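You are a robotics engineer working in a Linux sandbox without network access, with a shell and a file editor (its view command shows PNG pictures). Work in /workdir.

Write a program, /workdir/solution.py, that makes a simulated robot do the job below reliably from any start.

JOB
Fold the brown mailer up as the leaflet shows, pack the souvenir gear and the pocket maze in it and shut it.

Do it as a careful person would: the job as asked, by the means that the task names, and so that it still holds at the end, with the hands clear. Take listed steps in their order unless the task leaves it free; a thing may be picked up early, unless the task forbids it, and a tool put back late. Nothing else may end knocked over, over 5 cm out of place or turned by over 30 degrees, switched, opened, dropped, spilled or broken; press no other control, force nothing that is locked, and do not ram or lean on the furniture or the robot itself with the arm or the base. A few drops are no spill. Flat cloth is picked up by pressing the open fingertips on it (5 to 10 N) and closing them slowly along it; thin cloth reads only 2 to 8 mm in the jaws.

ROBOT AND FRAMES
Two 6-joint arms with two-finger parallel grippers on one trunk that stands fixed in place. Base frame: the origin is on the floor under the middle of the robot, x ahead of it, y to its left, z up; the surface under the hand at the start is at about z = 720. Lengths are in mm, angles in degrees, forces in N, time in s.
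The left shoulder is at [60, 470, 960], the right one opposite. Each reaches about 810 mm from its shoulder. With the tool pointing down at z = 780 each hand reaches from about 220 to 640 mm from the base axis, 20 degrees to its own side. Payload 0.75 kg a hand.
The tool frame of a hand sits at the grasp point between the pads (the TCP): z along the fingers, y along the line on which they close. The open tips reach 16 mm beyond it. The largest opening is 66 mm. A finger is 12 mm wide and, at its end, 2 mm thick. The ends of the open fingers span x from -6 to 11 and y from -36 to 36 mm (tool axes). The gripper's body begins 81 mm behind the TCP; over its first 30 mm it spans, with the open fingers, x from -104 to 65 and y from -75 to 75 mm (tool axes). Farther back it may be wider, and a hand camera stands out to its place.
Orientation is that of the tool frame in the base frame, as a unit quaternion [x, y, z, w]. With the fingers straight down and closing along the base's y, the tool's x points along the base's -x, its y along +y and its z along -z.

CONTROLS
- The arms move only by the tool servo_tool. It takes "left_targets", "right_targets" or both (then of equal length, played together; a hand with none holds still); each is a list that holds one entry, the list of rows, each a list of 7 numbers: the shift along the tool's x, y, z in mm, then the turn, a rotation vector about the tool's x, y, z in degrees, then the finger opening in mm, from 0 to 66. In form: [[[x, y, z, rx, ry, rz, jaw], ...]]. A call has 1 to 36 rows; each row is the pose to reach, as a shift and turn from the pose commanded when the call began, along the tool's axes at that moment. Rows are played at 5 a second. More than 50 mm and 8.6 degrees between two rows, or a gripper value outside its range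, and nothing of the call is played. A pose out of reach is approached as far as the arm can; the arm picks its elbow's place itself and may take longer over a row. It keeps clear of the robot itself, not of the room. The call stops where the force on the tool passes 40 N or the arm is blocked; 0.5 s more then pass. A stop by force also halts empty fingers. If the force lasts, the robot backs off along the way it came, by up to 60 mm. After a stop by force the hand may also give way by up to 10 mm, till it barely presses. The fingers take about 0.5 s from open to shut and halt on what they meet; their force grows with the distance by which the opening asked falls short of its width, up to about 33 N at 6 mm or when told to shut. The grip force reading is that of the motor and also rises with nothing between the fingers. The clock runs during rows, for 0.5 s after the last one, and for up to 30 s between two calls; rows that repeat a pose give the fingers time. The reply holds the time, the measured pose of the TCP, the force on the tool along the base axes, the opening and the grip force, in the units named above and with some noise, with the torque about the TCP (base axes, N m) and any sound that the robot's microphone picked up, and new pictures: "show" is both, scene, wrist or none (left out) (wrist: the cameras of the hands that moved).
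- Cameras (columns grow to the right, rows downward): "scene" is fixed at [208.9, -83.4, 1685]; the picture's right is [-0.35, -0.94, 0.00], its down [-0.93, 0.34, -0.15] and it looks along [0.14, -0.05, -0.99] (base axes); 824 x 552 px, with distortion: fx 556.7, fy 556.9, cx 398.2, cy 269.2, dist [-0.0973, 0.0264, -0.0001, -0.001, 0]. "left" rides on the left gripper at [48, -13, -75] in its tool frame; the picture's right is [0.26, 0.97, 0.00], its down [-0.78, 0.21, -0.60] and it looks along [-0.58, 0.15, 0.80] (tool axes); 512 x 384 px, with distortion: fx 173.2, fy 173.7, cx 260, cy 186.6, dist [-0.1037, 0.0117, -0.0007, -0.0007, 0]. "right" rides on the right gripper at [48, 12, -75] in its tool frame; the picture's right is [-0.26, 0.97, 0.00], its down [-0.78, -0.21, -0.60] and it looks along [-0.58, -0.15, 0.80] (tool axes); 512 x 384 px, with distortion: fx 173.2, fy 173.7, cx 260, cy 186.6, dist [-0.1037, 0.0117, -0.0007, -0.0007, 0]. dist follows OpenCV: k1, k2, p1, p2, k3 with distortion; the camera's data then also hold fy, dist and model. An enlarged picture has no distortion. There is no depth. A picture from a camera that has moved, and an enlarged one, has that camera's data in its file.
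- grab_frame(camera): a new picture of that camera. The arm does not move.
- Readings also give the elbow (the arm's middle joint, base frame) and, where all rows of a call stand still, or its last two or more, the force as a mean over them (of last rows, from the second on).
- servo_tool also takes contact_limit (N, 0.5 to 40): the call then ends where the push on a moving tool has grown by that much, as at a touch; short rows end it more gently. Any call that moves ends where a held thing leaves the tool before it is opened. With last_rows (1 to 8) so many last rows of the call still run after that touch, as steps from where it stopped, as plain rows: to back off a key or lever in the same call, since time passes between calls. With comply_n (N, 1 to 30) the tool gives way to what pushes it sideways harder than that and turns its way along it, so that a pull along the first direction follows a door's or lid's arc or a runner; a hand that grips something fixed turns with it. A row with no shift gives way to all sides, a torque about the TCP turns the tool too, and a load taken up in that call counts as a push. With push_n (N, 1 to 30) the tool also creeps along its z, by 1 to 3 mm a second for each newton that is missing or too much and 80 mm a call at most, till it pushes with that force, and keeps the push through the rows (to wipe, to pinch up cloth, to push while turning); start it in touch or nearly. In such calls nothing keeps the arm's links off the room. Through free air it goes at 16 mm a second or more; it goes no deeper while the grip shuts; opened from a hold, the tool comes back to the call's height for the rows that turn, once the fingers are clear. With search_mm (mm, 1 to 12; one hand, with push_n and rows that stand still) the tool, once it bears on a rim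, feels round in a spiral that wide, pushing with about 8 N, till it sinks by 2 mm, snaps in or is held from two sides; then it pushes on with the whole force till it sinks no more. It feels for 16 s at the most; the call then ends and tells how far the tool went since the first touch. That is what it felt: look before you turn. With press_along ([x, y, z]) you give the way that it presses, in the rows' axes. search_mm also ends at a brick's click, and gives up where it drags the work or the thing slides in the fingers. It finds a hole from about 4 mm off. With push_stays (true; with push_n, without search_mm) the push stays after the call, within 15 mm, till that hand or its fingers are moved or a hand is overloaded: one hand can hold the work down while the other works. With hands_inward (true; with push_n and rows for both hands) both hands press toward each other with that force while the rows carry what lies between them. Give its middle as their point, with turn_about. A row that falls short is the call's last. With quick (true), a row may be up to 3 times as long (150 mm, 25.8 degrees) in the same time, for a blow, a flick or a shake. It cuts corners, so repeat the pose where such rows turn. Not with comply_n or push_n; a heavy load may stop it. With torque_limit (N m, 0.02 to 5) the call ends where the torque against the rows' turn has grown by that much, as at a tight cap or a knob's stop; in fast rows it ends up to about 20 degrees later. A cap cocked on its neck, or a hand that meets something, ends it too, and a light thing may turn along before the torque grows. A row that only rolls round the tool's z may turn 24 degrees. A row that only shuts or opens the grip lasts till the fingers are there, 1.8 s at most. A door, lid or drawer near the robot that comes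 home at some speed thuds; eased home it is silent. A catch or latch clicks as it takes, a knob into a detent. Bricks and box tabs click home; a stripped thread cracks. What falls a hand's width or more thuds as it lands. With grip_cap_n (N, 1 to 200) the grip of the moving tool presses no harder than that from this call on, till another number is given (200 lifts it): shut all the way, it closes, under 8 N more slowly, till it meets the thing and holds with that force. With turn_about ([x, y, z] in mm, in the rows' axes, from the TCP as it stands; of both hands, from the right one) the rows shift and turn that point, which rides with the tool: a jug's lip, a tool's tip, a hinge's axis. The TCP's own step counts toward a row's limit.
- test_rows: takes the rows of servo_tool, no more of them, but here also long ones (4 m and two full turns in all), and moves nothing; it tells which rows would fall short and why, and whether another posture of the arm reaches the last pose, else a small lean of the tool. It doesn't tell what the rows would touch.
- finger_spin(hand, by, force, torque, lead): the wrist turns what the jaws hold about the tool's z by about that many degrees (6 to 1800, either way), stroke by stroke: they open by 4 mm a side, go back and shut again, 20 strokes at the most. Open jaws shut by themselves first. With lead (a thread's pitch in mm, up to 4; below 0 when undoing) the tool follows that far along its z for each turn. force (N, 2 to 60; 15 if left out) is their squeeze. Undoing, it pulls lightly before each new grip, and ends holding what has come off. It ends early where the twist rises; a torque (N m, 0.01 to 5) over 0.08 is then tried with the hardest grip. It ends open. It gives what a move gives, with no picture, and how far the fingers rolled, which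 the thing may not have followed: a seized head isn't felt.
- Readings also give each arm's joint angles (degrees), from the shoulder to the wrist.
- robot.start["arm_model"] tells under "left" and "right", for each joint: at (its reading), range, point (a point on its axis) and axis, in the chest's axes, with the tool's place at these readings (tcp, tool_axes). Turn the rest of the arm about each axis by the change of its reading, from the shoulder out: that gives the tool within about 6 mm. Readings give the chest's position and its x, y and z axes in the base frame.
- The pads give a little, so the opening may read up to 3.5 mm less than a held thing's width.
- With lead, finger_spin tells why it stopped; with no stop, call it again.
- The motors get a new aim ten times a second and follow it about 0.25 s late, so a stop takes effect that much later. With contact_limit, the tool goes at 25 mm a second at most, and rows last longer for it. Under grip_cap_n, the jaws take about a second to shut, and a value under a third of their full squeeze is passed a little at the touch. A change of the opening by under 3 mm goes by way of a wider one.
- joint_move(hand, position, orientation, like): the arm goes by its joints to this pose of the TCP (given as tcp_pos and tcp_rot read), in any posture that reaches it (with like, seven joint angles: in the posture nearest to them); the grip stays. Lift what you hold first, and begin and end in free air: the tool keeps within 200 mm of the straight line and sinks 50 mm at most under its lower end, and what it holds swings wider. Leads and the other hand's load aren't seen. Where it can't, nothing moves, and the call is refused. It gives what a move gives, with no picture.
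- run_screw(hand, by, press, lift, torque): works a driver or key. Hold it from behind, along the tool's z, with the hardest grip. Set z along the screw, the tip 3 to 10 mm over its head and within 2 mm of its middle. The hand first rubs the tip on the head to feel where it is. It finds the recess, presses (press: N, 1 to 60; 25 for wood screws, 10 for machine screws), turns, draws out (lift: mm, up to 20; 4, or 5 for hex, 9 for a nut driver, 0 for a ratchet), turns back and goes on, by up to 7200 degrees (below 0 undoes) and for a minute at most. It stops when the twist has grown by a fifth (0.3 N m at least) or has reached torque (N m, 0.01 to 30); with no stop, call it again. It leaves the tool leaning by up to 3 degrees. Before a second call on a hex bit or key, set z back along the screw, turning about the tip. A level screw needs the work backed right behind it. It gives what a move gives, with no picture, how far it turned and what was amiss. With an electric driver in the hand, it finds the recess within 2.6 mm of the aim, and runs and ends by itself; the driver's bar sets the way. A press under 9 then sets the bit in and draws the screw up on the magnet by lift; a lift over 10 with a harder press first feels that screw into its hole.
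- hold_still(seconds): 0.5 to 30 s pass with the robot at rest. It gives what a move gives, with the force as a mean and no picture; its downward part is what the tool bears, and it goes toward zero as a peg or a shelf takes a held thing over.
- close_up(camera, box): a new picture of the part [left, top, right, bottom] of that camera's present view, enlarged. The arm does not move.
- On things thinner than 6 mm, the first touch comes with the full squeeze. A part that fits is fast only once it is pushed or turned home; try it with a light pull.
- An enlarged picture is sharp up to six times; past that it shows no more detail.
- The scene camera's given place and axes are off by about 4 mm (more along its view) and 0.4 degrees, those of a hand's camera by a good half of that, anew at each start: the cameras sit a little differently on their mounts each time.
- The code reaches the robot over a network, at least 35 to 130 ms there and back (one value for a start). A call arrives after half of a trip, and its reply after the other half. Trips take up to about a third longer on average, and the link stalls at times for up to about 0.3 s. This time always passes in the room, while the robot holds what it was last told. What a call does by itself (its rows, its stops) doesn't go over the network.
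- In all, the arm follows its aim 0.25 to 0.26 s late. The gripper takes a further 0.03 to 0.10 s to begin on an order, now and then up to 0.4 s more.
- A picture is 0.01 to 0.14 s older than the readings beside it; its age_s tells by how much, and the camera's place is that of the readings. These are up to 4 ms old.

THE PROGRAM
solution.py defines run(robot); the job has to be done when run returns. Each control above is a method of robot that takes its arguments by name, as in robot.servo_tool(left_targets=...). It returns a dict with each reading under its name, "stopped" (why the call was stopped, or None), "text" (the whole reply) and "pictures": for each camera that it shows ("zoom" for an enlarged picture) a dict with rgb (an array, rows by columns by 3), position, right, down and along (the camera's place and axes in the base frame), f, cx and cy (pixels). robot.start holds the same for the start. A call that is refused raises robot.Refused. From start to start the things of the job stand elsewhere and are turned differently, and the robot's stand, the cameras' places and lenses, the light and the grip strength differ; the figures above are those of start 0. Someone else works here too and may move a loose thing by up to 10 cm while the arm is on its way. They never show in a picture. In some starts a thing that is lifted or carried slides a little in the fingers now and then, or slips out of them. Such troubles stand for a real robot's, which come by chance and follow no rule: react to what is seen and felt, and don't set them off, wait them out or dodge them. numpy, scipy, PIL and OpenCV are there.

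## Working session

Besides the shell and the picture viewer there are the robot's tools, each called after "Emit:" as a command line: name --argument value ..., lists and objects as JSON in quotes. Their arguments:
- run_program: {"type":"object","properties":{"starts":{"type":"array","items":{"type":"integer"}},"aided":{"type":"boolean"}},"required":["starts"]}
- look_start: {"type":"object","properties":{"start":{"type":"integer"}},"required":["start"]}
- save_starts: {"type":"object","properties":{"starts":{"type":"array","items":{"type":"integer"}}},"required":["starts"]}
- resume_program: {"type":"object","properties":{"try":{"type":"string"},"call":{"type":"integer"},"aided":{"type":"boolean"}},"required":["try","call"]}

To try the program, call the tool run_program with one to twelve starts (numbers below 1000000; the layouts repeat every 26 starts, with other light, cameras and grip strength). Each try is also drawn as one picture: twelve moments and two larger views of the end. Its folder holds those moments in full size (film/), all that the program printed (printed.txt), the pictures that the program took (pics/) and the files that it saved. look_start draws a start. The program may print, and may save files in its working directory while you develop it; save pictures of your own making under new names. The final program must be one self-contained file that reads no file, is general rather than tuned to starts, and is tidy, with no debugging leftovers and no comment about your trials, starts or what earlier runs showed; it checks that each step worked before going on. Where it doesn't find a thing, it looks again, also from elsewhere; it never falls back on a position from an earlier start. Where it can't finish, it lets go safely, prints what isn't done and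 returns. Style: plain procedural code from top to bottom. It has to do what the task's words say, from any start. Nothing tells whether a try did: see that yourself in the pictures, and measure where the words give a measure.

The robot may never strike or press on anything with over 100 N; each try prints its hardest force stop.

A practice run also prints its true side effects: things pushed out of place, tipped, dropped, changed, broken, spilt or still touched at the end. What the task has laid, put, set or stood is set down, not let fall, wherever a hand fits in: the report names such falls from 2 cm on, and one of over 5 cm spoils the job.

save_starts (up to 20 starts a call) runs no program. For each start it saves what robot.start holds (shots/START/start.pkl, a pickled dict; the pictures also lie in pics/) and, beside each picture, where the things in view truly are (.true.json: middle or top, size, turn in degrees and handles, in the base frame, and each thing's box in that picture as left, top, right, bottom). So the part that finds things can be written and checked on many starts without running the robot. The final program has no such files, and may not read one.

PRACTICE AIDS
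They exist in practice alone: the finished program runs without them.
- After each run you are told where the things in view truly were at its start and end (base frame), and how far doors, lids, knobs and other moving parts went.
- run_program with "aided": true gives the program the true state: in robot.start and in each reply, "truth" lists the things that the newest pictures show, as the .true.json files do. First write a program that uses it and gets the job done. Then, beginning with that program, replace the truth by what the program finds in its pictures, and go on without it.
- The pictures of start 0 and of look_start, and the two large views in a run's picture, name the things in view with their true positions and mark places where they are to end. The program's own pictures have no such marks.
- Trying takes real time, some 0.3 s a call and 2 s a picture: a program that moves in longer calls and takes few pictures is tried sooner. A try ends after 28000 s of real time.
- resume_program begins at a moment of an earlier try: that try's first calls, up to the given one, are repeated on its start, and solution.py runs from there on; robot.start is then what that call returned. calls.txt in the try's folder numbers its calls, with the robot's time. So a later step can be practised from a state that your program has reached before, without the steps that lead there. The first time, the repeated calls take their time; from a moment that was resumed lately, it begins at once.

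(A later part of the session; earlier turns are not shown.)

Emit:
run_program --starts '[0,3,7,11]' --aided true

```text
start 0: the program ran to its end; ended at 1211 s after 575 calls; force stops 0; side effects: none; picture: runs/063_start0/film.png
truly, at the start (base frame, mm): brown mailer middle [318.0, -67.0, 721.0], turned -59.0 degrees; souvenir gear middle [303.0, -281.0, 728.0], turned 103.0 degrees; brown mailer inside top [321.0, -65.0, 723.0], turned -59.0 degrees; pocket maze middle [506.0, -253.0, 728.0], turned -45.0 degrees; brown mailer left back ear middle [331.0, 67.0, 721.0], turned to 0.0 degrees (shut 90.0, open 0.0); brown mailer back wall middle [388.0, -25.0, 721.0], turned to -0.0 degrees (shut 90.0, open 0.0); brown mailer left lid wing middle [406.0, 101.0, 721.0], turned to 0.0 degrees (shut 90.0, open 0.0); brown mailer left outer wall middle [257.0, 34.0, 721.0], turned to -0.0 degrees (shut 90.0, open 0.0); brown mailer lid middle [457.0, 17.0, 721.0], turned to -0.0 degrees (shut 90.0, open 0.0); brown mailer left wall top middle [240.0, 62.0, 721.0], turned to 0.0 degrees (shut 90.0, open 0.0); brown mailer right inner wall middle [413.0, -224.0, 721.0], turned to 0.0 degrees (shut 90.0, open 0.0); brown mailer left inner wall middle [223.0, 89.0, 721.0], turned to 0.0 degrees (shut 90.0, open 0.0); brown mailer right wall top middle [396.0, -196.0, 721.0], turned to 0.0 degrees (shut 90.0, open 0.0); brown mailer right front ear middle [305.0, -201.0, 721.0], turned to -0.0 degrees (shut 90.0, open 0.0); brown mailer right back ear middle [443.0, -118.0, 721.0], turned to 0.0 degrees (shut 90.0, open 0.0); brown mailer left front ear middle [193.0, -17.0, 721.0], turned to -0.0 degrees (shut 90.0, open 0.0)
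truly, at the end (base frame, mm): brown mailer middle [348.0, 36.0, 721.0], turned -94.0 degrees; souvenir gear middle [342.0, 8.0, 731.0], turned 69.0 degrees; brown mailer inside top [352.0, 35.0, 723.0], turned -94.0 degrees; pocket maze middle [363.0, 67.0, 731.0], turned -37.0 degrees; brown mailer left lid wing middle [399.0, 109.0, 834.0], turned to 90.3 degrees (shut 90.0, open 0.0); purple plug middle [350.0, 418.0, 728.0], turned -90.0 degrees; brown mailer left wall top middle [354.0, 121.0, 781.0], turned to 82.4 degrees (shut 90.0, open 0.0); brown mailer left front ear middle [325.0, 123.0, 750.0], turned to 89.4 degrees (shut 90.0, open 0.0); brown mailer left outer wall middle [355.0, 124.0, 751.0], turned to 89.5 degrees (shut 90.0, open 0.0); brown mailer left inner wall middle [354.0, 117.0, 752.0], turned to 96.8 degrees (shut 90.0, open 0.0); brown mailer left back ear middle [387.0, 118.0, 752.0], turned to 89.4 degrees (shut 90.0, open 0.0); purple lead middle [243.0, 455.0, 723.0]; brown mailer tuck flap middle [399.0, 32.0, 893.0], turned to 69.7 degrees (shut 90.0, open 0.0); brown mailer right lid wing middle [388.0, -45.0, 834.0], turned to 87.3 degrees (shut 90.0, open 0.0); brown mailer right wall top middle [342.0, -49.0, 781.0], turned to 83.4 degrees (shut 90.0, open 0.0); brown mailer lid middle [415.0, 31.0, 831.0], turned to -1.2 degrees (shut 90.0, open 0.0)
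truly, parts that move: brown mailer left back ear turns from 90 (shut) to 0 (open) degrees: 0 at the start, -15.7 to 136.8 on the way, 89.4 at the end; brown mailer back wall turns from 90 (shut) to 0 (open) degrees: -0 at the start, -0.1 to 142.8 on the way, 83.3 at the end; brown mailer left lid wing turns from 90 (shut) to 0 (open) degrees: 0 at the start, 0 to 151.5 on the way, 90.3 at the end; brown mailer left outer wall turns from 90 (shut) to 0 (open) degrees: -0 at the start, -0.2 to 90.5 on the way, 89.5 at the end; brown mailer lid turns from 90 (shut) to 0 (open) degrees: -0 at the start, -2.4 to 6.3 on the way, -1.2 at the end; brown mailer left wall top turns from 90 (shut) to 0 (open) degrees: 0 at the start, 0 to 92.4 on the way, 82.4 at the end; brown mailer right inner wall turns from 90 (shut) to 0 (open) degrees: 0 at the start, 0 to 107 on the way, 95.9 at the end; brown mailer left inner wall turns from 90 (shut) to 0 (open) degrees: 0 at the start, -0.1 to 102.7 on the way, 96.8 at the end
5.9 rlw=87.5 row=90.4 rwt=83.3 tf=69.9
turned j1.8 g32.9 F[-7.  -6.3  2.9] TRUTH [348.0, 35.0, 721.0] -90.0 0 bw=83.8 fw=89.5 lbe=89.4 liw=96.9 llw=70.5 lwt=82.4 rbe=90.0 rfe=90.0 riw=95.9 rlw=87.5 row=90.4 rwt=83.4 tf=69.9
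 l tip [-86.7  36.6 128.6] err [ 1.1 -0.5  0.5] rot [ 0.2  0.1 -0.3] F [-7.  -6.3  2.9] w 1.8 32.9
squeezed TRUTH [349.0, 35.0, 722.0] -91.0 0 lbe=89.4 liw=96.9 llw=147.9 lwt=82.4 l=-2.4 rbe=90.0 rfe=89.9 riw=95.9 rlw=87.5 row=90.4 rwt=83.4 tf=69.9
 l tip [-45.2  62.5 117. ] err [ 0.1  0.7 -1.6] rot [0.1 0.3 0.1] F [-4.3 -5.   3.5] w 22.7 1.5
detour left [22, 25] 25
  fit left 0.79 0.83 0.77 [345.9  40.4] -91.5 moved [-1.6  2.9] b=80.3 l=2.0
survey TRUTH [349.0, 35.0, 721.0] -91.0 0 bw=83.3 fw=89.4 lbe=89.4 liw=96.9 llw=87.0 low=89.5 lwt=82.4 rbe=89.8 rfe=89.8 riw=95.9 rlw=87.4 row=90.3 rwt=83.4 tf=69.8
  fit left 0.87 [346.   40.4] -91.3 moved [-0.   0.1] b=81.3 l=0.4
survey TRUTH [349.0, 35.0, 721.0] -91.0 0 bw=83.3 fw=89.4 llw=86.9 low=89.5 lwt=82.4 rbe=89.8 rfe=89.8 riw=95.9 rlw=87.4 row=90.3 rwt=83.4
squeezed TRUTH [350.0, 36.0, 722.0] -91.0 0 lbe=89.4 liw=96.8 llw=149.7 lwt=82.4 l=-2.1 rbe=90.0 rfe=90.0 riw=95.9 rlw=87.4 row=90.4 rwt=83.4 tf=69.8
 l tip [-45.6  62.4 118.4] err [-0.4  0.  -0.2] rot [-0.   0.4 -0. ] F [-4.2 -6.5  4.1] w 23.0 0.2
detour left [22, 25] 25
  fit left 0.82 0.86 0.79 [347.2  40.7] -92.0 moved [-0.3  1.2] b=80.8 l=0.7
survey TRUTH [350.0, 36.0, 721.0] -92.0 0 bw=83.3 fw=89.4 lbe=89.4 liw=96.8 llw=89.2 low=89.5 lwt=82.4 rbe=89.7 rfe=89.7 riw=95.9 rlw=87.4 row=90.2 rwt=83.3 tf=69.8
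  fit left 0.87 [346.9  40.6] -92.2 moved [ 0.1 -0.3] b=80.9 l=0.7
survey TRUTH [350.0, 36.0, 721.0] -92.0 0 bw=83.3 fw=89.4 llw=89.2 low=89.5 lwt=82.4 rbe=89.7 rfe=89.7 riw=95.9 rlw=87.4 row=90.2 rwt=83.3
squeezed TRUTH [351.0, 36.0, 722.0] -92.0 0 bw=83.3 lbe=89.4 llw=151.5 lwt=82.4 l=-2.1 rbe=90.0 rfe=90.0 riw=95.9 rlw=87.4 row=90.4 rwt=83.3 tf=69.8
 l tip [-45.6  63.6 117.6] err [-0.3  0.7 -0.9] rot [-0.3  0.2  0. ] F [-4.6 -6.   3. ] w 22.6 0.3
detour left [21, 25] 25
  fit left 0.83 0.86 0.81 [348.   41.1] -92.9 moved [-0.5  1.1] b=80.6 l=1.0
survey TRUTH [352.0, 36.0, 721.0] -92.0 0 bw=83.3 fw=89.3 lbe=89.4 liw=96.8 llw=90.4 low=89.5 lwt=82.4 rbe=89.7 rfe=89.7 riw=95.9 rlw=87.4 row=90.2 rwt=83.3 tf=69.7
Stopped: the left wing is not folded. Not done: shut the mailer
end TRUTH [348.0, 36.0, 721.0] -94.0 0 lbe=89.4 liw=96.8 llw=90.3 low=89.5 lwt=82.4 rlw=87.3 rwt=83.4 tf=69.7
 TRUTH None None None 
MARK end call 575 t 1211.1

start 3: the program ran to its end; ended at 1176 s after 585 calls; force stops 0; side effects: souvenir gear was let fall 2 cm into its place; picture: runs/063_start3/film.png
truly, at the start (base frame, mm): brown mailer middle [299.0, 157.0, 721.0], turned -68.0 degrees; souvenir gear middle [404.0, -101.0, 728.0], turned 23.0 degrees; brown mailer inside top [303.0, 158.0, 723.0], turned -68.0 degrees; pocket maze middle [526.0, -84.0, 728.0], turned 65.0 degrees; brown mailer left lid wing middle [413.0, 309.0, 721.0], turned to 0.0 degrees (shut 90.0, open 0.0); brown mailer lid middle [450.0, 218.0, 721.0], turned to -0.0 degrees (shut 90.0, open 0.0); brown mailer left back ear middle [333.0, 287.0, 721.0], turned to 0.0 degrees (shut 90.0, open 0.0); brown mailer tuck flap middle [521.0, 247.0, 721.0], turned to -0.0 degrees (shut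 90.0, open 0.0); brown mailer back wall middle [376.0, 188.0, 721.0], turned to -0.0 degrees (shut 90.0, open 0.0); brown mailer left outer wall middle [255.0, 266.0, 721.0], turned to -0.0 degrees (shut 90.0, open 0.0); brown mailer right lid wing middle [487.0, 127.0, 721.0], turned to 0.0 degrees (shut 90.0, open 0.0); brown mailer left wall top middle [243.0, 297.0, 721.0], turned to 0.0 degrees (shut 90.0, open 0.0); brown mailer left inner wall middle [231.0, 327.0, 721.0], turned to 0.0 degrees (shut 90.0, open 0.0); brown mailer right back ear middle [415.0, 87.0, 721.0], turned to 0.0 degrees (shut 90.0, open 0.0); brown mailer right inner wall middle [368.0, -13.0, 721.0], turned to 0.0 degrees (shut 90.0, open 0.0); brown mailer right wall top middle [356.0, 17.0, 721.0], turned to 0.0 degrees (shut 90.0, open 0.0)
truly, at the end (base frame, mm): brown mailer left wall top middle [313.0, 128.0, 781.0], turned to 82.6 degrees (shut 90.0, open 0.0); brown mailer left outer wall middle [313.0, 131.0, 751.0], turned to 89.6 degrees (shut 90.0, open 0.0); brown mailer left lid wing middle [315.0, 121.0, 757.0], turned to 89.0 degrees (shut 90.0, open 0.0); brown mailer left inner wall middle [314.0, 124.0, 752.0], turned to 96.6 degrees (shut 90.0, open 0.0); brown mailer lid middle [328.0, 44.0, 778.0], turned to 91.3 degrees (shut 90.0, open 0.0); brown mailer right wall top middle [341.0, -40.0, 781.0], turned to 83.8 degrees (shut 90.0, open 0.0); brown mailer back wall middle [378.0, 53.0, 751.0], turned to 91.3 degrees (shut 90.0, open 0.0); brown mailer right outer wall middle [342.0, -43.0, 751.0], turned to 89.6 degrees (shut 90.0, open 0.0); brown mailer tuck flap middle [278.0, 36.0, 750.0], turned to 88.3 degrees (shut 90.0, open 0.0); brown mailer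 right inner wall middle [341.0, -36.0, 752.0], turned to 95.5 degrees (shut 90.0, open 0.0); brown mailer front wall middle [275.0, 35.0, 751.0], turned to 89.0 degrees (shut 90.0, open 0.0); brown mailer right lid wing middle [341.0, -32.0, 757.0], turned to 89.0 degrees (shut 90.0, open 0.0); purple plug middle [400.0, 568.0, 728.0], turned -90.0 degrees; purple lead middle [293.0, 605.0, 723.0]; purple plug middle [400.0, 642.0, 728.0], turned -90.0 degrees
truly, parts that move: brown mailer left lid wing turns from 90 (shut) to 0 (open) degrees: 0 at the start, 0 to 148.8 on the way, 89 at the end; brown mailer lid turns from 90 (shut) to 0 (open) degrees: -0 at the start, -3.6 to 91.3 on the way, 91.3 at the end; brown mailer left back ear turns from 90 (shut) to 0 (open) degrees: 0 at the start, -17.3 to 138 on the way, 89.5 at the end; brown mailer tuck flap turns from 90 (shut) to 0 (open) degrees: -0 at the start, -0 to 121.8 on the way, 88.3 at the end; brown mailer back wall turns from 90 (shut) to 0 (open) degrees: -0 at the start, -0.1 to 143.4 on the way, 91.3 at the end; brown mailer left outer wall turns from 90 (shut) to 0 (open) degrees: -0 at the start, -0.2 to 90.5 on the way, 89.6 at the end; brown mailer right lid wing turns from 90 (shut) to 0 (open) degrees: 0 at the start, -3.7 to 147.8 on the way, 89 at the end; brown mailer left wall top turns from 90 (shut) to 0 (open) degrees: 0 at the start, 0 to 93.2 on the way, 82.6 at the end
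 moved [-2.6  1.3] b=81.6 l=-2.0
survey TRUTH [346.0, 36.0, 721.0] -91.0 0 bw=83.3 fw=89.0 lbe=89.4 liw=96.7 llw=87.1 low=89.5 lwt=82.5 rbe=89.7 rfe=89.7 riw=95.5 rlw=86.5 row=90.2 rwt=83.8 tf=68.2
 TRUTH None None None 
MARK wings call 553 t 1118.8
  fit left 0.83 [346.4  40.9] -92.1 moved [0.5 0.7] b=81.7 l=-1.8
survey TRUTH [346.0, 36.0, 721.0] -91.0 0 bw=83.3 fw=89.0 llw=87.1 low=89.5 lwt=82.5 rbe=89.7 rfe=89.7 riw=95.5 rlw=86.5 row=90.2 rwt=83.8
detour left [7, 19] 19
lid (np.float64(85.05025563483744), 86) TRUTH [345.0, 37.0, 722.0] -90.0 0 bw=88.1 fw=89.0 llw=87.1 lwt=82.5 l=7.5 rbe=89.8 rfe=89.8 riw=95.5 rlw=86.5 row=90.3 rwt=83.8 tf=68.2
 l tip [-12.1  15.8 145.7] err [-0.6  2.7 -0.8] rot [ 0.3 -0.3  0.3] F [ 9.2  9.8 -1.2] w 66.2 0.7
lid (np.float64(60.52512781741873), 86) TRUTH [342.0, 39.0, 722.0] -88.0 0 bw=91.3 fw=89.0 llw=87.1 lwt=82.6 l=20.9 rbe=89.6 rfe=89.6 riw=95.5 rlw=86.5 row=90.1 rwt=83.8 tf=68.2
 l tip [-13.1 -16.4 140.1] err [-1.5  5.4  4. ] rot [ 0.8 -0.6  0.6] F [ 5.8  8.1 -0.2] w 66.2 0.6
lid (np.float64(36.0), 86) TRUTH [341.0, 39.0, 721.0] -88.0 0 fw=89.0 lfe=89.5 llw=87.9 lwt=82.6 l=49.0 rbe=89.5 rfe=89.5 riw=95.5 rlw=88.3 row=89.9 rwt=83.8 tf=68.2
 l tip [-10.6 -47.7 113.7] err [0.9 1.8 1.5] rot [ 0.4 -0.4  0.2] F [-1.6 -0.7  4.7] w 66.1 0.2
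lid (36, 65, 118) TRUTH [340.0, 39.0, 721.0] -87.0 0 fw=89.0 liw=96.6 llw=88.0 lwt=82.6 l=52.4 rbe=89.5 rfe=89.5 riw=95.5 rlw=88.2 row=89.7 rwt=83.8 tf=121.8
 l tip [ -9.7 -21.2  92.4] err [ 1.9 -3.4 -0.5] rot [-0.3  0.1 -0. ] F [ 7.   2.1 -0.1] w 39.0 1.1
lid (21, 65, 96) TRUTH [340.0, 39.0, 721.0] -87.0 0 fw=89.0 lfe=89.5 llw=88.3 lwt=82.6 l=62.1 rbe=89.5 rfe=89.5 riw=95.5 rlw=88.4 row=89.7 rwt=83.8 tf=108.7
 l tip [ -9.2 -29.   76.7] err [2.3 1.5 2.4] rot [ 0.6 -0.1 -0.5] F [ 1.1 -0.1 -0.1] w 49.8 2.8
lid (-2, 80) TRUTH [327.0, 44.0, 721.0] -81.0 0 fw=89.0 lfe=89.5 llw=89.0 lwt=82.6 l=91.1 rbe=89.5 rfe=89.5 riw=95.5 rlw=89.0 row=89.6 rwt=83.8 tf=88.5
 l tip [-12.1 -57.9  59.3] err [-0.6  2.7  0.2] rot [ 0.4 -0.1  0.3] F [2.1 2.1 6.1] w 65.8 0.3
detour left [19, 25] 25
  fit left 0.84 0.82 0.62 [328.8  48.9] -81.1 moved [ -7.4 -17.9] l=87.1
survey TRUTH [327.0, 44.0, 721.0] -81.0 0 bw=91.3 fw=89.0 lfe=89.5 llw=89.0 lwt=82.6 l=91.3 rbe=89.5 rfe=89.4 riw=95.5 rlw=89.0 row=89.6 rwt=83.8 tf=88.3
Done.
end TRUTH [327.0, 44.0, 721.0] -81.0 0 bw=91.3 fw=89.0 lbe=89.5 lfe=89.5 liw=96.6 llw=89.0 low=89.6 lwt=82.6 l=91.3 row=89.6 rwt=83.8 tf=88.3
 TRUTH None None None 
MARK end call 585 t 1175.8

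start 7: the program ran to its end; ended at 1177 s after 590 calls; force stops 0; side effects: none; picture: runs/063_start7/film.png
truly, at the start (base frame, mm): brown mailer middle [388.0, 144.0, 721.0], turned -90.0 degrees; souvenir gear middle [359.0, -144.0, 728.0], turned -164.0 degrees; brown mailer inside top [392.0, 144.0, 723.0], turned -90.0 degrees; pocket maze middle [507.0, -49.0, 728.0], turned 144.0 degrees; brown mailer left outer wall middle [389.0, 262.0, 721.0], turned to -0.0 degrees (shut 90.0, open 0.0); brown mailer front wall middle [306.0, 145.0, 721.0], turned to 0.0 degrees (shut 90.0, open 0.0); brown mailer left front ear middle [308.0, 253.0, 721.0], turned to -0.0 degrees (shut 90.0, open 0.0); brown mailer left wall top middle [389.0, 295.0, 721.0], turned to 0.0 degrees (shut 90.0, open 0.0); brown mailer back wall middle [470.0, 144.0, 721.0], turned to -0.0 degrees (shut 90.0, open 0.0); brown mailer left back ear middle [469.0, 252.0, 721.0], turned to 0.0 degrees (shut 90.0, open 0.0); brown mailer left inner wall middle [389.0, 328.0, 721.0], turned to 0.0 degrees (shut 90.0, open 0.0); brown mailer right outer wall middle [387.0, 26.0, 721.0], turned to -0.0 degrees (shut 90.0, open 0.0); brown mailer right front ear middle [307.0, 37.0, 721.0], turned to -0.0 degrees (shut 90.0, open 0.0); brown mailer right back ear middle [468.0, 36.0, 721.0], turned to 0.0 degrees (shut 90.0, open 0.0); brown mailer lid middle [550.0, 143.0, 721.0], turned to -0.0 degrees (shut 90.0, open 0.0); brown mailer left lid wing middle [551.0, 242.0, 721.0], turned to 0.0 degrees (shut 90.0, open 0.0)
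truly, at the end (base frame, mm): brown mailer left wall top middle [342.0, 131.0, 781.0], turned to 82.7 degrees (shut 90.0, open 0.0); brown mailer left outer wall middle [342.0, 135.0, 751.0], turned to 89.6 degrees (shut 90.0, open 0.0); brown mailer left inner wall middle [342.0, 128.0, 752.0], turned to 96.6 degrees (shut 90.0, open 0.0); brown mailer lid middle [346.0, 46.0, 778.0], turned to 91.2 degrees (shut 90.0, open 0.0); brown mailer right wall top middle [349.0, -39.0, 781.0], turned to 83.1 degrees (shut 90.0, open 0.0); brown mailer front wall middle [293.0, 44.0, 751.0], turned to 89.0 degrees (shut 90.0, open 0.0); brown mailer tuck flap middle [296.0, 44.0, 750.0], turned to 88.3 degrees (shut 90.0, open 0.0); brown mailer right outer wall middle [349.0, -42.0, 751.0], turned to 89.6 degrees (shut 90.0, open 0.0); brown mailer back wall middle [398.0, 48.0, 751.0], turned to 91.3 degrees (shut 90.0, open 0.0); brown mailer right inner wall middle [349.0, -35.0, 752.0], turned to 96.2 degrees (shut 90.0, open 0.0); purple plug middle [450.0, 568.0, 728.0], turned -90.0 degrees; purple lead middle [343.0, 605.0, 723.0]; purple plug middle [450.0, 642.0, 728.0], turned -90.0 degrees
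truly, parts that move: brown mailer left outer wall turns from 90 (shut) to 0 (open) degrees: -0 at the start, -0.2 to 90.5 on the way, 89.6 at the end; brown mailer front wall turns from 90 (shut) to 0 (open) degrees: 0 at the start, 0 to 141.6 on the way, 89 at the end; brown mailer left front ear turns from 90 (shut) to 0 (open) degrees: -0 at the start, -14 to 140.7 on the way, 89.5 at the end; brown mailer left wall top turns from 90 (shut) to 0 (open) degrees: 0 at the start, 0 to 93.4 on the way, 82.7 at the end; brown mailer back wall turns from 90 (shut) to 0 (open) degrees: -0 at the start, -0.1 to 143.4 on the way, 91.3 at the end; brown mailer left back ear turns from 90 (shut) to 0 (open) degrees: 0 at the start, -17.7 to 138.7 on the way, 89.5 at the end; brown mailer left inner wall turns from 90 (shut) to 0 (open) degrees: 0 at the start, 0 to 108.3 on the way, 96.6 at the end; brown mailer right outer wall turns from 90 (shut) to 0 (open) degrees: -0 at the start, -0.2 to 90.5 on the way, 89.6 at the end
  46.5] -91.5 moved [-3.1  2.8] b=80.1 l=1.7
survey TRUTH [349.0, 43.0, 721.0] -90.0 0 bw=83.4 fw=89.6 lbe=89.4 liw=96.7 llw=88.3 lwt=82.5 rbe=90.0 rfe=90.0 riw=96.2 rlw=87.2 row=90.4 rwt=83.0 tf=69.8
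 TRUTH None None None 
MARK wings call 558 t 1119.6
  fit left 0.85 [345.4  46.5] -91.5 moved [-0.   0.1] b=81.3 l=0.0
survey TRUTH [349.0, 43.0, 721.0] -90.0 0 bw=83.4 fw=89.6 llw=88.3 lwt=82.5 rbe=90.0 rfe=90.0 riw=96.2 rlw=87.2 row=90.4 rwt=83.0 tf=69.8
detour left [7, 20] 20
lid (np.float64(84.05785711422038), 86) TRUTH [349.0, 43.0, 721.0] -90.0 0 bw=88.0 fw=89.6 llw=88.3 lwt=82.5 l=9.1 rbe=90.0 rfe=90.0 riw=96.2 rlw=87.2 row=90.4 rwt=83.0 tf=69.8
 l tip [-12.6  13.7 145.8] err [-1.   2.  -0.6] rot [ 0.2  0.2 -0.1] F [ 9.6 10.4 -1.2] w 65.9 0.6
lid (np.float64(60.02892855711019), 86) TRUTH [347.0, 44.0, 722.0] -89.0 0 bw=91.3 fw=89.6 llw=88.3 lwt=82.7 l=23.7 rbe=89.8 rfe=89.9 riw=96.2 rlw=87.2 row=90.4 rwt=83.0 tf=69.8
 l tip [-12.8 -18.2 138.6] err [-1.3  4.3  2.9] rot [0.6 0.  0.3] F [ 7.1  9.  -0.6] w 66.0 0.8
lid (np.float64(36.0), 86) TRUTH [347.0, 45.0, 721.0] -89.0 0 bw=91.3 fw=89.6 llw=88.3 lwt=82.7 l=48.5 rbe=89.8 rfe=89.8 riw=96.2 rlw=88.7 row=90.3 rwt=83.0 tf=69.8
 l tip [-11.5 -46.7 115.4] err [0.  2.8 3.2] rot [ 0.5 -0.4 -0.1] F [2.3 3.6 5.2] w 65.9 0.9
lid (36, 65, 118) TRUTH [347.0, 45.0, 721.0] -89.0 0 fw=89.6 liw=96.6 llw=88.3 lwt=82.7 l=52.4 rbe=89.8 rfe=89.8 riw=96.2 rlw=88.7 row=90.3 rwt=83.0 tf=119.6
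 l tip [-11.  -19.9  92.5] err [ 0.6 -2.1 -0.4] rot [ 0.1  0.2 -0.5] F [ 5.3  1.4 -1.2] w 38.0 2.7
lid (21, 65, 96) TRUTH [347.0, 45.0, 721.0] -89.0 0 fw=89.6 lfe=89.5 llw=88.3 lwt=82.7 l=63.2 rbe=89.8 rfe=89.8 riw=96.2 rlw=88.8 row=90.3 rwt=83.0 tf=105.3
 l tip [-11.5 -29.6  76.1] err [0.  0.9 1.8] rot [ 0.3 -0.  -0.1] F [ 0.5  1.  -1.9] w 53.2 0.4
lid (-2, 80) TRUTH [346.0, 46.0, 721.0] -88.0 0 fw=89.1 lfe=89.5 llw=88.9 lwt=82.7 l=89.4 rbe=89.7 rfe=89.7 riw=96.2 rlw=89.0 row=90.2 rwt=83.0 tf=90.2
 l tip [-12.9 -57.7  60.5] err [-1.3  2.9  1.4] rot [0.2 0.1 0.2] F [1.9 3.3 5.3] w 66.0 0.0
detour left [17, 25] 25
  fit left 0.89 0.80 0.68 [340.4  50.2] -88.1 moved [-3.5 -5.1] l=86.7
survey TRUTH [346.0, 46.0, 721.0] -88.0 0 bw=91.3 fw=89.0 lfe=89.5 llw=89.0 low=89.6 lwt=82.7 l=91.3 rbe=89.7 rfe=89.7 riw=96.2 rlw=89.1 row=90.2 rwt=83.0 tf=88.3
Done.
end TRUTH [346.0, 46.0, 721.0] -88.0 0 bw=91.3 fw=89.0 lbe=89.5 lfe=89.5 liw=96.6 llw=89.0 low=89.6 lwt=82.7 l=91.2 row=89.6 rwt=83.1 tf=88.3
 TRUTH None None None 
MARK end call 590 t 1176.9

start 11: the program ran to its end; ended at 1277 s after 609 calls; force stops 0; side effects: none; picture: runs/063_start11/film.png
truly, at the start (base frame, mm): brown mailer middle [365.0, 141.0, 721.0], turned -97.0 degrees; souvenir gear middle [373.0, -141.0, 728.0], turned 166.0 degrees; brown mailer inside top [369.0, 141.0, 723.0], turned -97.0 degrees; pocket maze middle [608.0, -125.0, 728.0], turned -67.0 degrees; brown mailer right inner wall middle [343.0, -40.0, 721.0], turned to 0.0 degrees (shut 90.0, open 0.0); brown mailer right wall top middle [347.0, -8.0, 721.0], turned to 0.0 degrees (shut 90.0, open 0.0); brown mailer right outer wall middle [351.0, 24.0, 721.0], turned to -0.0 degrees (shut 90.0, open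 0.0); brown mailer left outer wall middle [379.0, 258.0, 721.0], turned to -0.0 degrees (shut 90.0, open 0.0); brown mailer right back ear middle [432.0, 24.0, 721.0], turned to 0.0 degrees (shut 90.0, open 0.0); brown mailer right front ear middle [272.0, 44.0, 721.0], turned to -0.0 degrees (shut 90.0, open 0.0); brown mailer left wall top middle [383.0, 291.0, 721.0], turned to 0.0 degrees (shut 90.0, open 0.0); brown mailer left front ear middle [298.0, 258.0, 721.0], turned to -0.0 degrees (shut 90.0, open 0.0); brown mailer left back ear middle [458.0, 239.0, 721.0], turned to 0.0 degrees (shut 90.0, open 0.0); brown mailer front wall middle [284.0, 151.0, 721.0], turned to 0.0 degrees (shut 90.0, open 0.0); brown mailer back wall middle [446.0, 131.0, 721.0], turned to -0.0 degrees (shut 90.0, open 0.0); brown mailer left inner wall middle [387.0, 323.0, 721.0], turned to 0.0 degrees (shut 90.0, open 0.0)
truly, at the end (base frame, mm): brown mailer left wall top middle [347.0, 122.0, 781.0], turned to 83.6 degrees (shut 90.0, open 0.0); brown mailer left outer wall middle [347.0, 125.0, 751.0], turned to 89.6 degrees (shut 90.0, open 0.0); brown mailer left inner wall middle [347.0, 118.0, 752.0], turned to 95.7 degrees (shut 90.0, open 0.0); brown mailer right wall top middle [349.0, -48.0, 781.0], turned to 83.8 degrees (shut 90.0, open 0.0); brown mailer lid middle [348.0, 37.0, 778.0], turned to 91.2 degrees (shut 90.0, open 0.0); brown mailer right outer wall middle [349.0, -52.0, 751.0], turned to 89.6 degrees (shut 90.0, open 0.0); brown mailer right inner wall middle [349.0, -44.0, 752.0], turned to 95.4 degrees (shut 90.0, open 0.0); brown mailer right lid wing middle [350.0, -40.0, 757.0], turned to 89.0 degrees (shut 90.0, open 0.0); brown mailer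 front wall middle [295.0, 36.0, 751.0], turned to 89.0 degrees (shut 90.0, open 0.0); brown mailer tuck flap middle [298.0, 36.0, 750.0], turned to 88.3 degrees (shut 90.0, open 0.0); brown mailer back wall middle [400.0, 38.0, 751.0], turned to 91.3 degrees (shut 90.0, open 0.0); purple lead middle [343.0, 605.0, 723.0]
truly, parts that move: brown mailer right inner wall turns from 90 (shut) to 0 (open) degrees: 0 at the start, -0.1 to 109.9 on the way, 95.4 at the end; brown mailer right wall top turns from 90 (shut) to 0 (open) degrees: 0 at the start, -0.1 to 91.2 on the way, 83.8 at the end; brown mailer right outer wall turns from 90 (shut) to 0 (open) degrees: -0 at the start, -0.2 to 90.5 on the way, 89.6 at the end; brown mailer left outer wall turns from 90 (shut) to 0 (open) degrees: -0 at the start, -0.2 to 90.5 on the way, 89.6 at the end; brown mailer right back ear turns from 90 (shut) to 0 (open) degrees: 0 at the start, -18.1 to 140.3 on the way, 89.5 at the end; brown mailer right front ear turns from 90 (shut) to 0 (open) degrees: -0 at the start, -18.5 to 144.8 on the way, 89.4 at the end; brown mailer left wall top turns from 90 (shut) to 0 (open) degrees: 0 at the start, 0 to 93.2 on the way, 83.6 at the end; brown mailer left front ear turns from 90 (shut) to 0 (open) degrees: -0 at the start, -18.5 to 140.1 on the way, 89.4 at the end
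 [-2.   3.2] b=80.2 l=1.0
survey TRUTH [350.0, 36.0, 721.0] -90.0 0 bw=83.2 fw=89.4 lbe=89.4 liw=95.7 llw=87.4 low=89.5 lwt=83.5 rbe=90.5 rfe=89.7 riw=95.4 rlw=87.4 row=90.2 rwt=83.8 tf=69.7
 TRUTH None None None 
MARK wings call 577 t 1217.0
  fit left 0.81 [346.8  40.9] -91.5 moved [1.2 0. ] b=80.6 l=1.0
survey TRUTH [350.0, 36.0, 721.0] -90.0 0 bw=83.2 fw=89.4 llw=87.4 low=89.5 lwt=83.5 rbe=90.5 rfe=89.7 riw=95.4 rlw=87.4 row=90.2 rwt=83.8
detour left [7, 19] 19
lid (np.float64(83.89780562495824), 86) TRUTH [350.0, 36.0, 721.0] -90.0 0 bw=88.8 fw=89.4 llw=87.4 lwt=83.5 l=7.8 rbe=89.8 rfe=89.8 riw=95.4 rlw=87.4 row=90.3 rwt=83.8 tf=69.7
 l tip [-11.3  13.  148.3] err [0.2 1.5 1.9] rot [ 0.5 -0.2 -0.3] F [ 9.9  9.9 -1.7] w 66.1 0.6
lid (np.float64(59.94890281247912), 86) TRUTH [349.0, 36.0, 721.0] -90.0 0 bw=91.3 fw=89.4 llw=87.4 lwt=83.6 l=25.0 rbe=89.7 rfe=89.8 riw=95.4 rlw=87.4 row=90.3 rwt=83.8 tf=69.7
 l tip [-11.4 -19.6 140.3] err [0.1 3.  4.6] rot [ 0.9 -0.5 -0.3] F [ 8.6  9.4 -0.2] w 66.1 0.9
lid (np.float64(36.0), 86) TRUTH [349.0, 36.0, 721.0] -89.0 0 fw=89.4 lfe=89.5 llw=88.0 lwt=83.6 l=52.6 rbe=89.7 rfe=89.7 riw=95.4 rlw=88.7 row=90.2 rwt=83.8 tf=69.7
 l tip [-10.5 -49.8 112.9] err [ 1.  -0.3  0.7] rot [ 0.4 -0.3  0.2] F [1.4 0.9 5.8] w 65.5 0.3
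lid (36, 65, 118) TRUTH [349.0, 36.0, 721.0] -89.0 0 fw=89.4 liw=95.7 llw=88.1 lwt=83.6 l=54.2 rbe=89.7 rfe=89.7 riw=95.4 rlw=88.6 row=90.2 rwt=83.8 tf=117.0
 l tip [ -9.9 -21.6  93.4] err [ 1.7 -3.8  0.6] rot [ 0.3 -0.2 -0.5] F [ 8.6  4.1 -0.4] w 39.8 2.4
lid (21, 65, 96) TRUTH [349.0, 37.0, 721.0] -89.0 0 fw=89.1 lfe=89.5 llw=88.4 lwt=83.6 l=66.6 rbe=89.7 rfe=89.7 riw=95.4 rlw=88.8 row=90.2 rwt=83.8 tf=104.2
 l tip [-12.1 -29.5  75.9] err [-0.5  1.   1.6] rot [ 0.6 -0.2 -0.2] F [ 0.6  0.5 -1.7] w 50.0 0.7
lid (-2, 80) TRUTH [348.0, 37.0, 721.0] -89.0 0 fw=89.1 lfe=89.4 llw=89.0 lwt=83.6 l=91.3 rbe=89.7 rfe=89.7 riw=95.4 rlw=89.0 row=90.2 rwt=83.8 tf=88.2
 l tip [-12.  -60.5  60.2] err [-0.5  0.1  1.2] rot [ 0.3  0.1 -0. ] F [-1.6  1.3 12.8] w 66.0 0.0
detour left [18, 25] 25
  fit left 0.91 0.80 0.56 [344.5  43.7] -89.3 moved [-2.7 -2.4] l=86.5
survey TRUTH [348.0, 37.0, 721.0] -89.0 0 bw=91.3 fw=89.0 lfe=89.4 llw=89.0 low=89.6 lwt=83.6 l=91.3 rbe=89.9 rfe=89.9 riw=95.4 rlw=89.1 row=90.4 rwt=83.8 tf=88.3
Done.
end TRUTH [348.0, 37.0, 721.0] -89.0 0 fw=89.0 lbe=89.5 liw=95.7 llw=89.0 low=89.6 lwt=83.6 l=91.2 riw=95.4 rlw=89.0 row=89.6 rwt=83.8 tf=88.3
 TRUTH None None None 
MARK end call 609 t 1276.9
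```

```bash
cd /workdir; ls; ls dev; wc -l dev/*.py solution.py; cat dev/mk.sh; ls runs | tail -10
```

```text
dev
dev_bak1
pics
runs
shots
solution.py
start0
act.py
act2.py
box.py
cal.pkl
cal.py
cal1.py
core.py
dbg.py
dry.py
fold.py
main.py
mk.sh
model.py
old
p10.py
p11.py
p12.py
p6.py
p7.py
p8.py
p9.py
plan.py
pr.sh
r1.py
r2.py
see.py
show.py
t10.py
t11.py
t12.py
u.py
   265 dev/act.py
    94 dev/act2.py
   309 dev/box.py
   105 dev/cal.py
    32 dev/cal1.py
   340 dev/core.py
    44 dev/dbg.py
    39 dev/dry.py
   175 dev/fold.py
    78 dev/main.py
    96 dev/model.py
     8 dev/p10.py
    33 dev/p11.py
    14 dev/p12.py
    13 dev/p6.py
    17 dev/p7.py
    11 dev/p8.py
     9 dev/p9.py
    85 dev/plan.py
    24 dev/r1.py
    14 dev/r2.py
   184 dev/see.py
    10 dev/show.py
    10 dev/t10.py
    14 dev/t11.py
    14 dev/t12.py
    39 dev/u.py
  1596 solution.py
  3672 total
cd /workdir/dev; cat core.py model.py see.py cal.py dbg.py act.py fold.py box.py "$@" > ../solution.py
057_start23
058_start23
059_start23
060_start23
061_start23
062_start23
063_start0
063_start11
063_start3
063_start7
```

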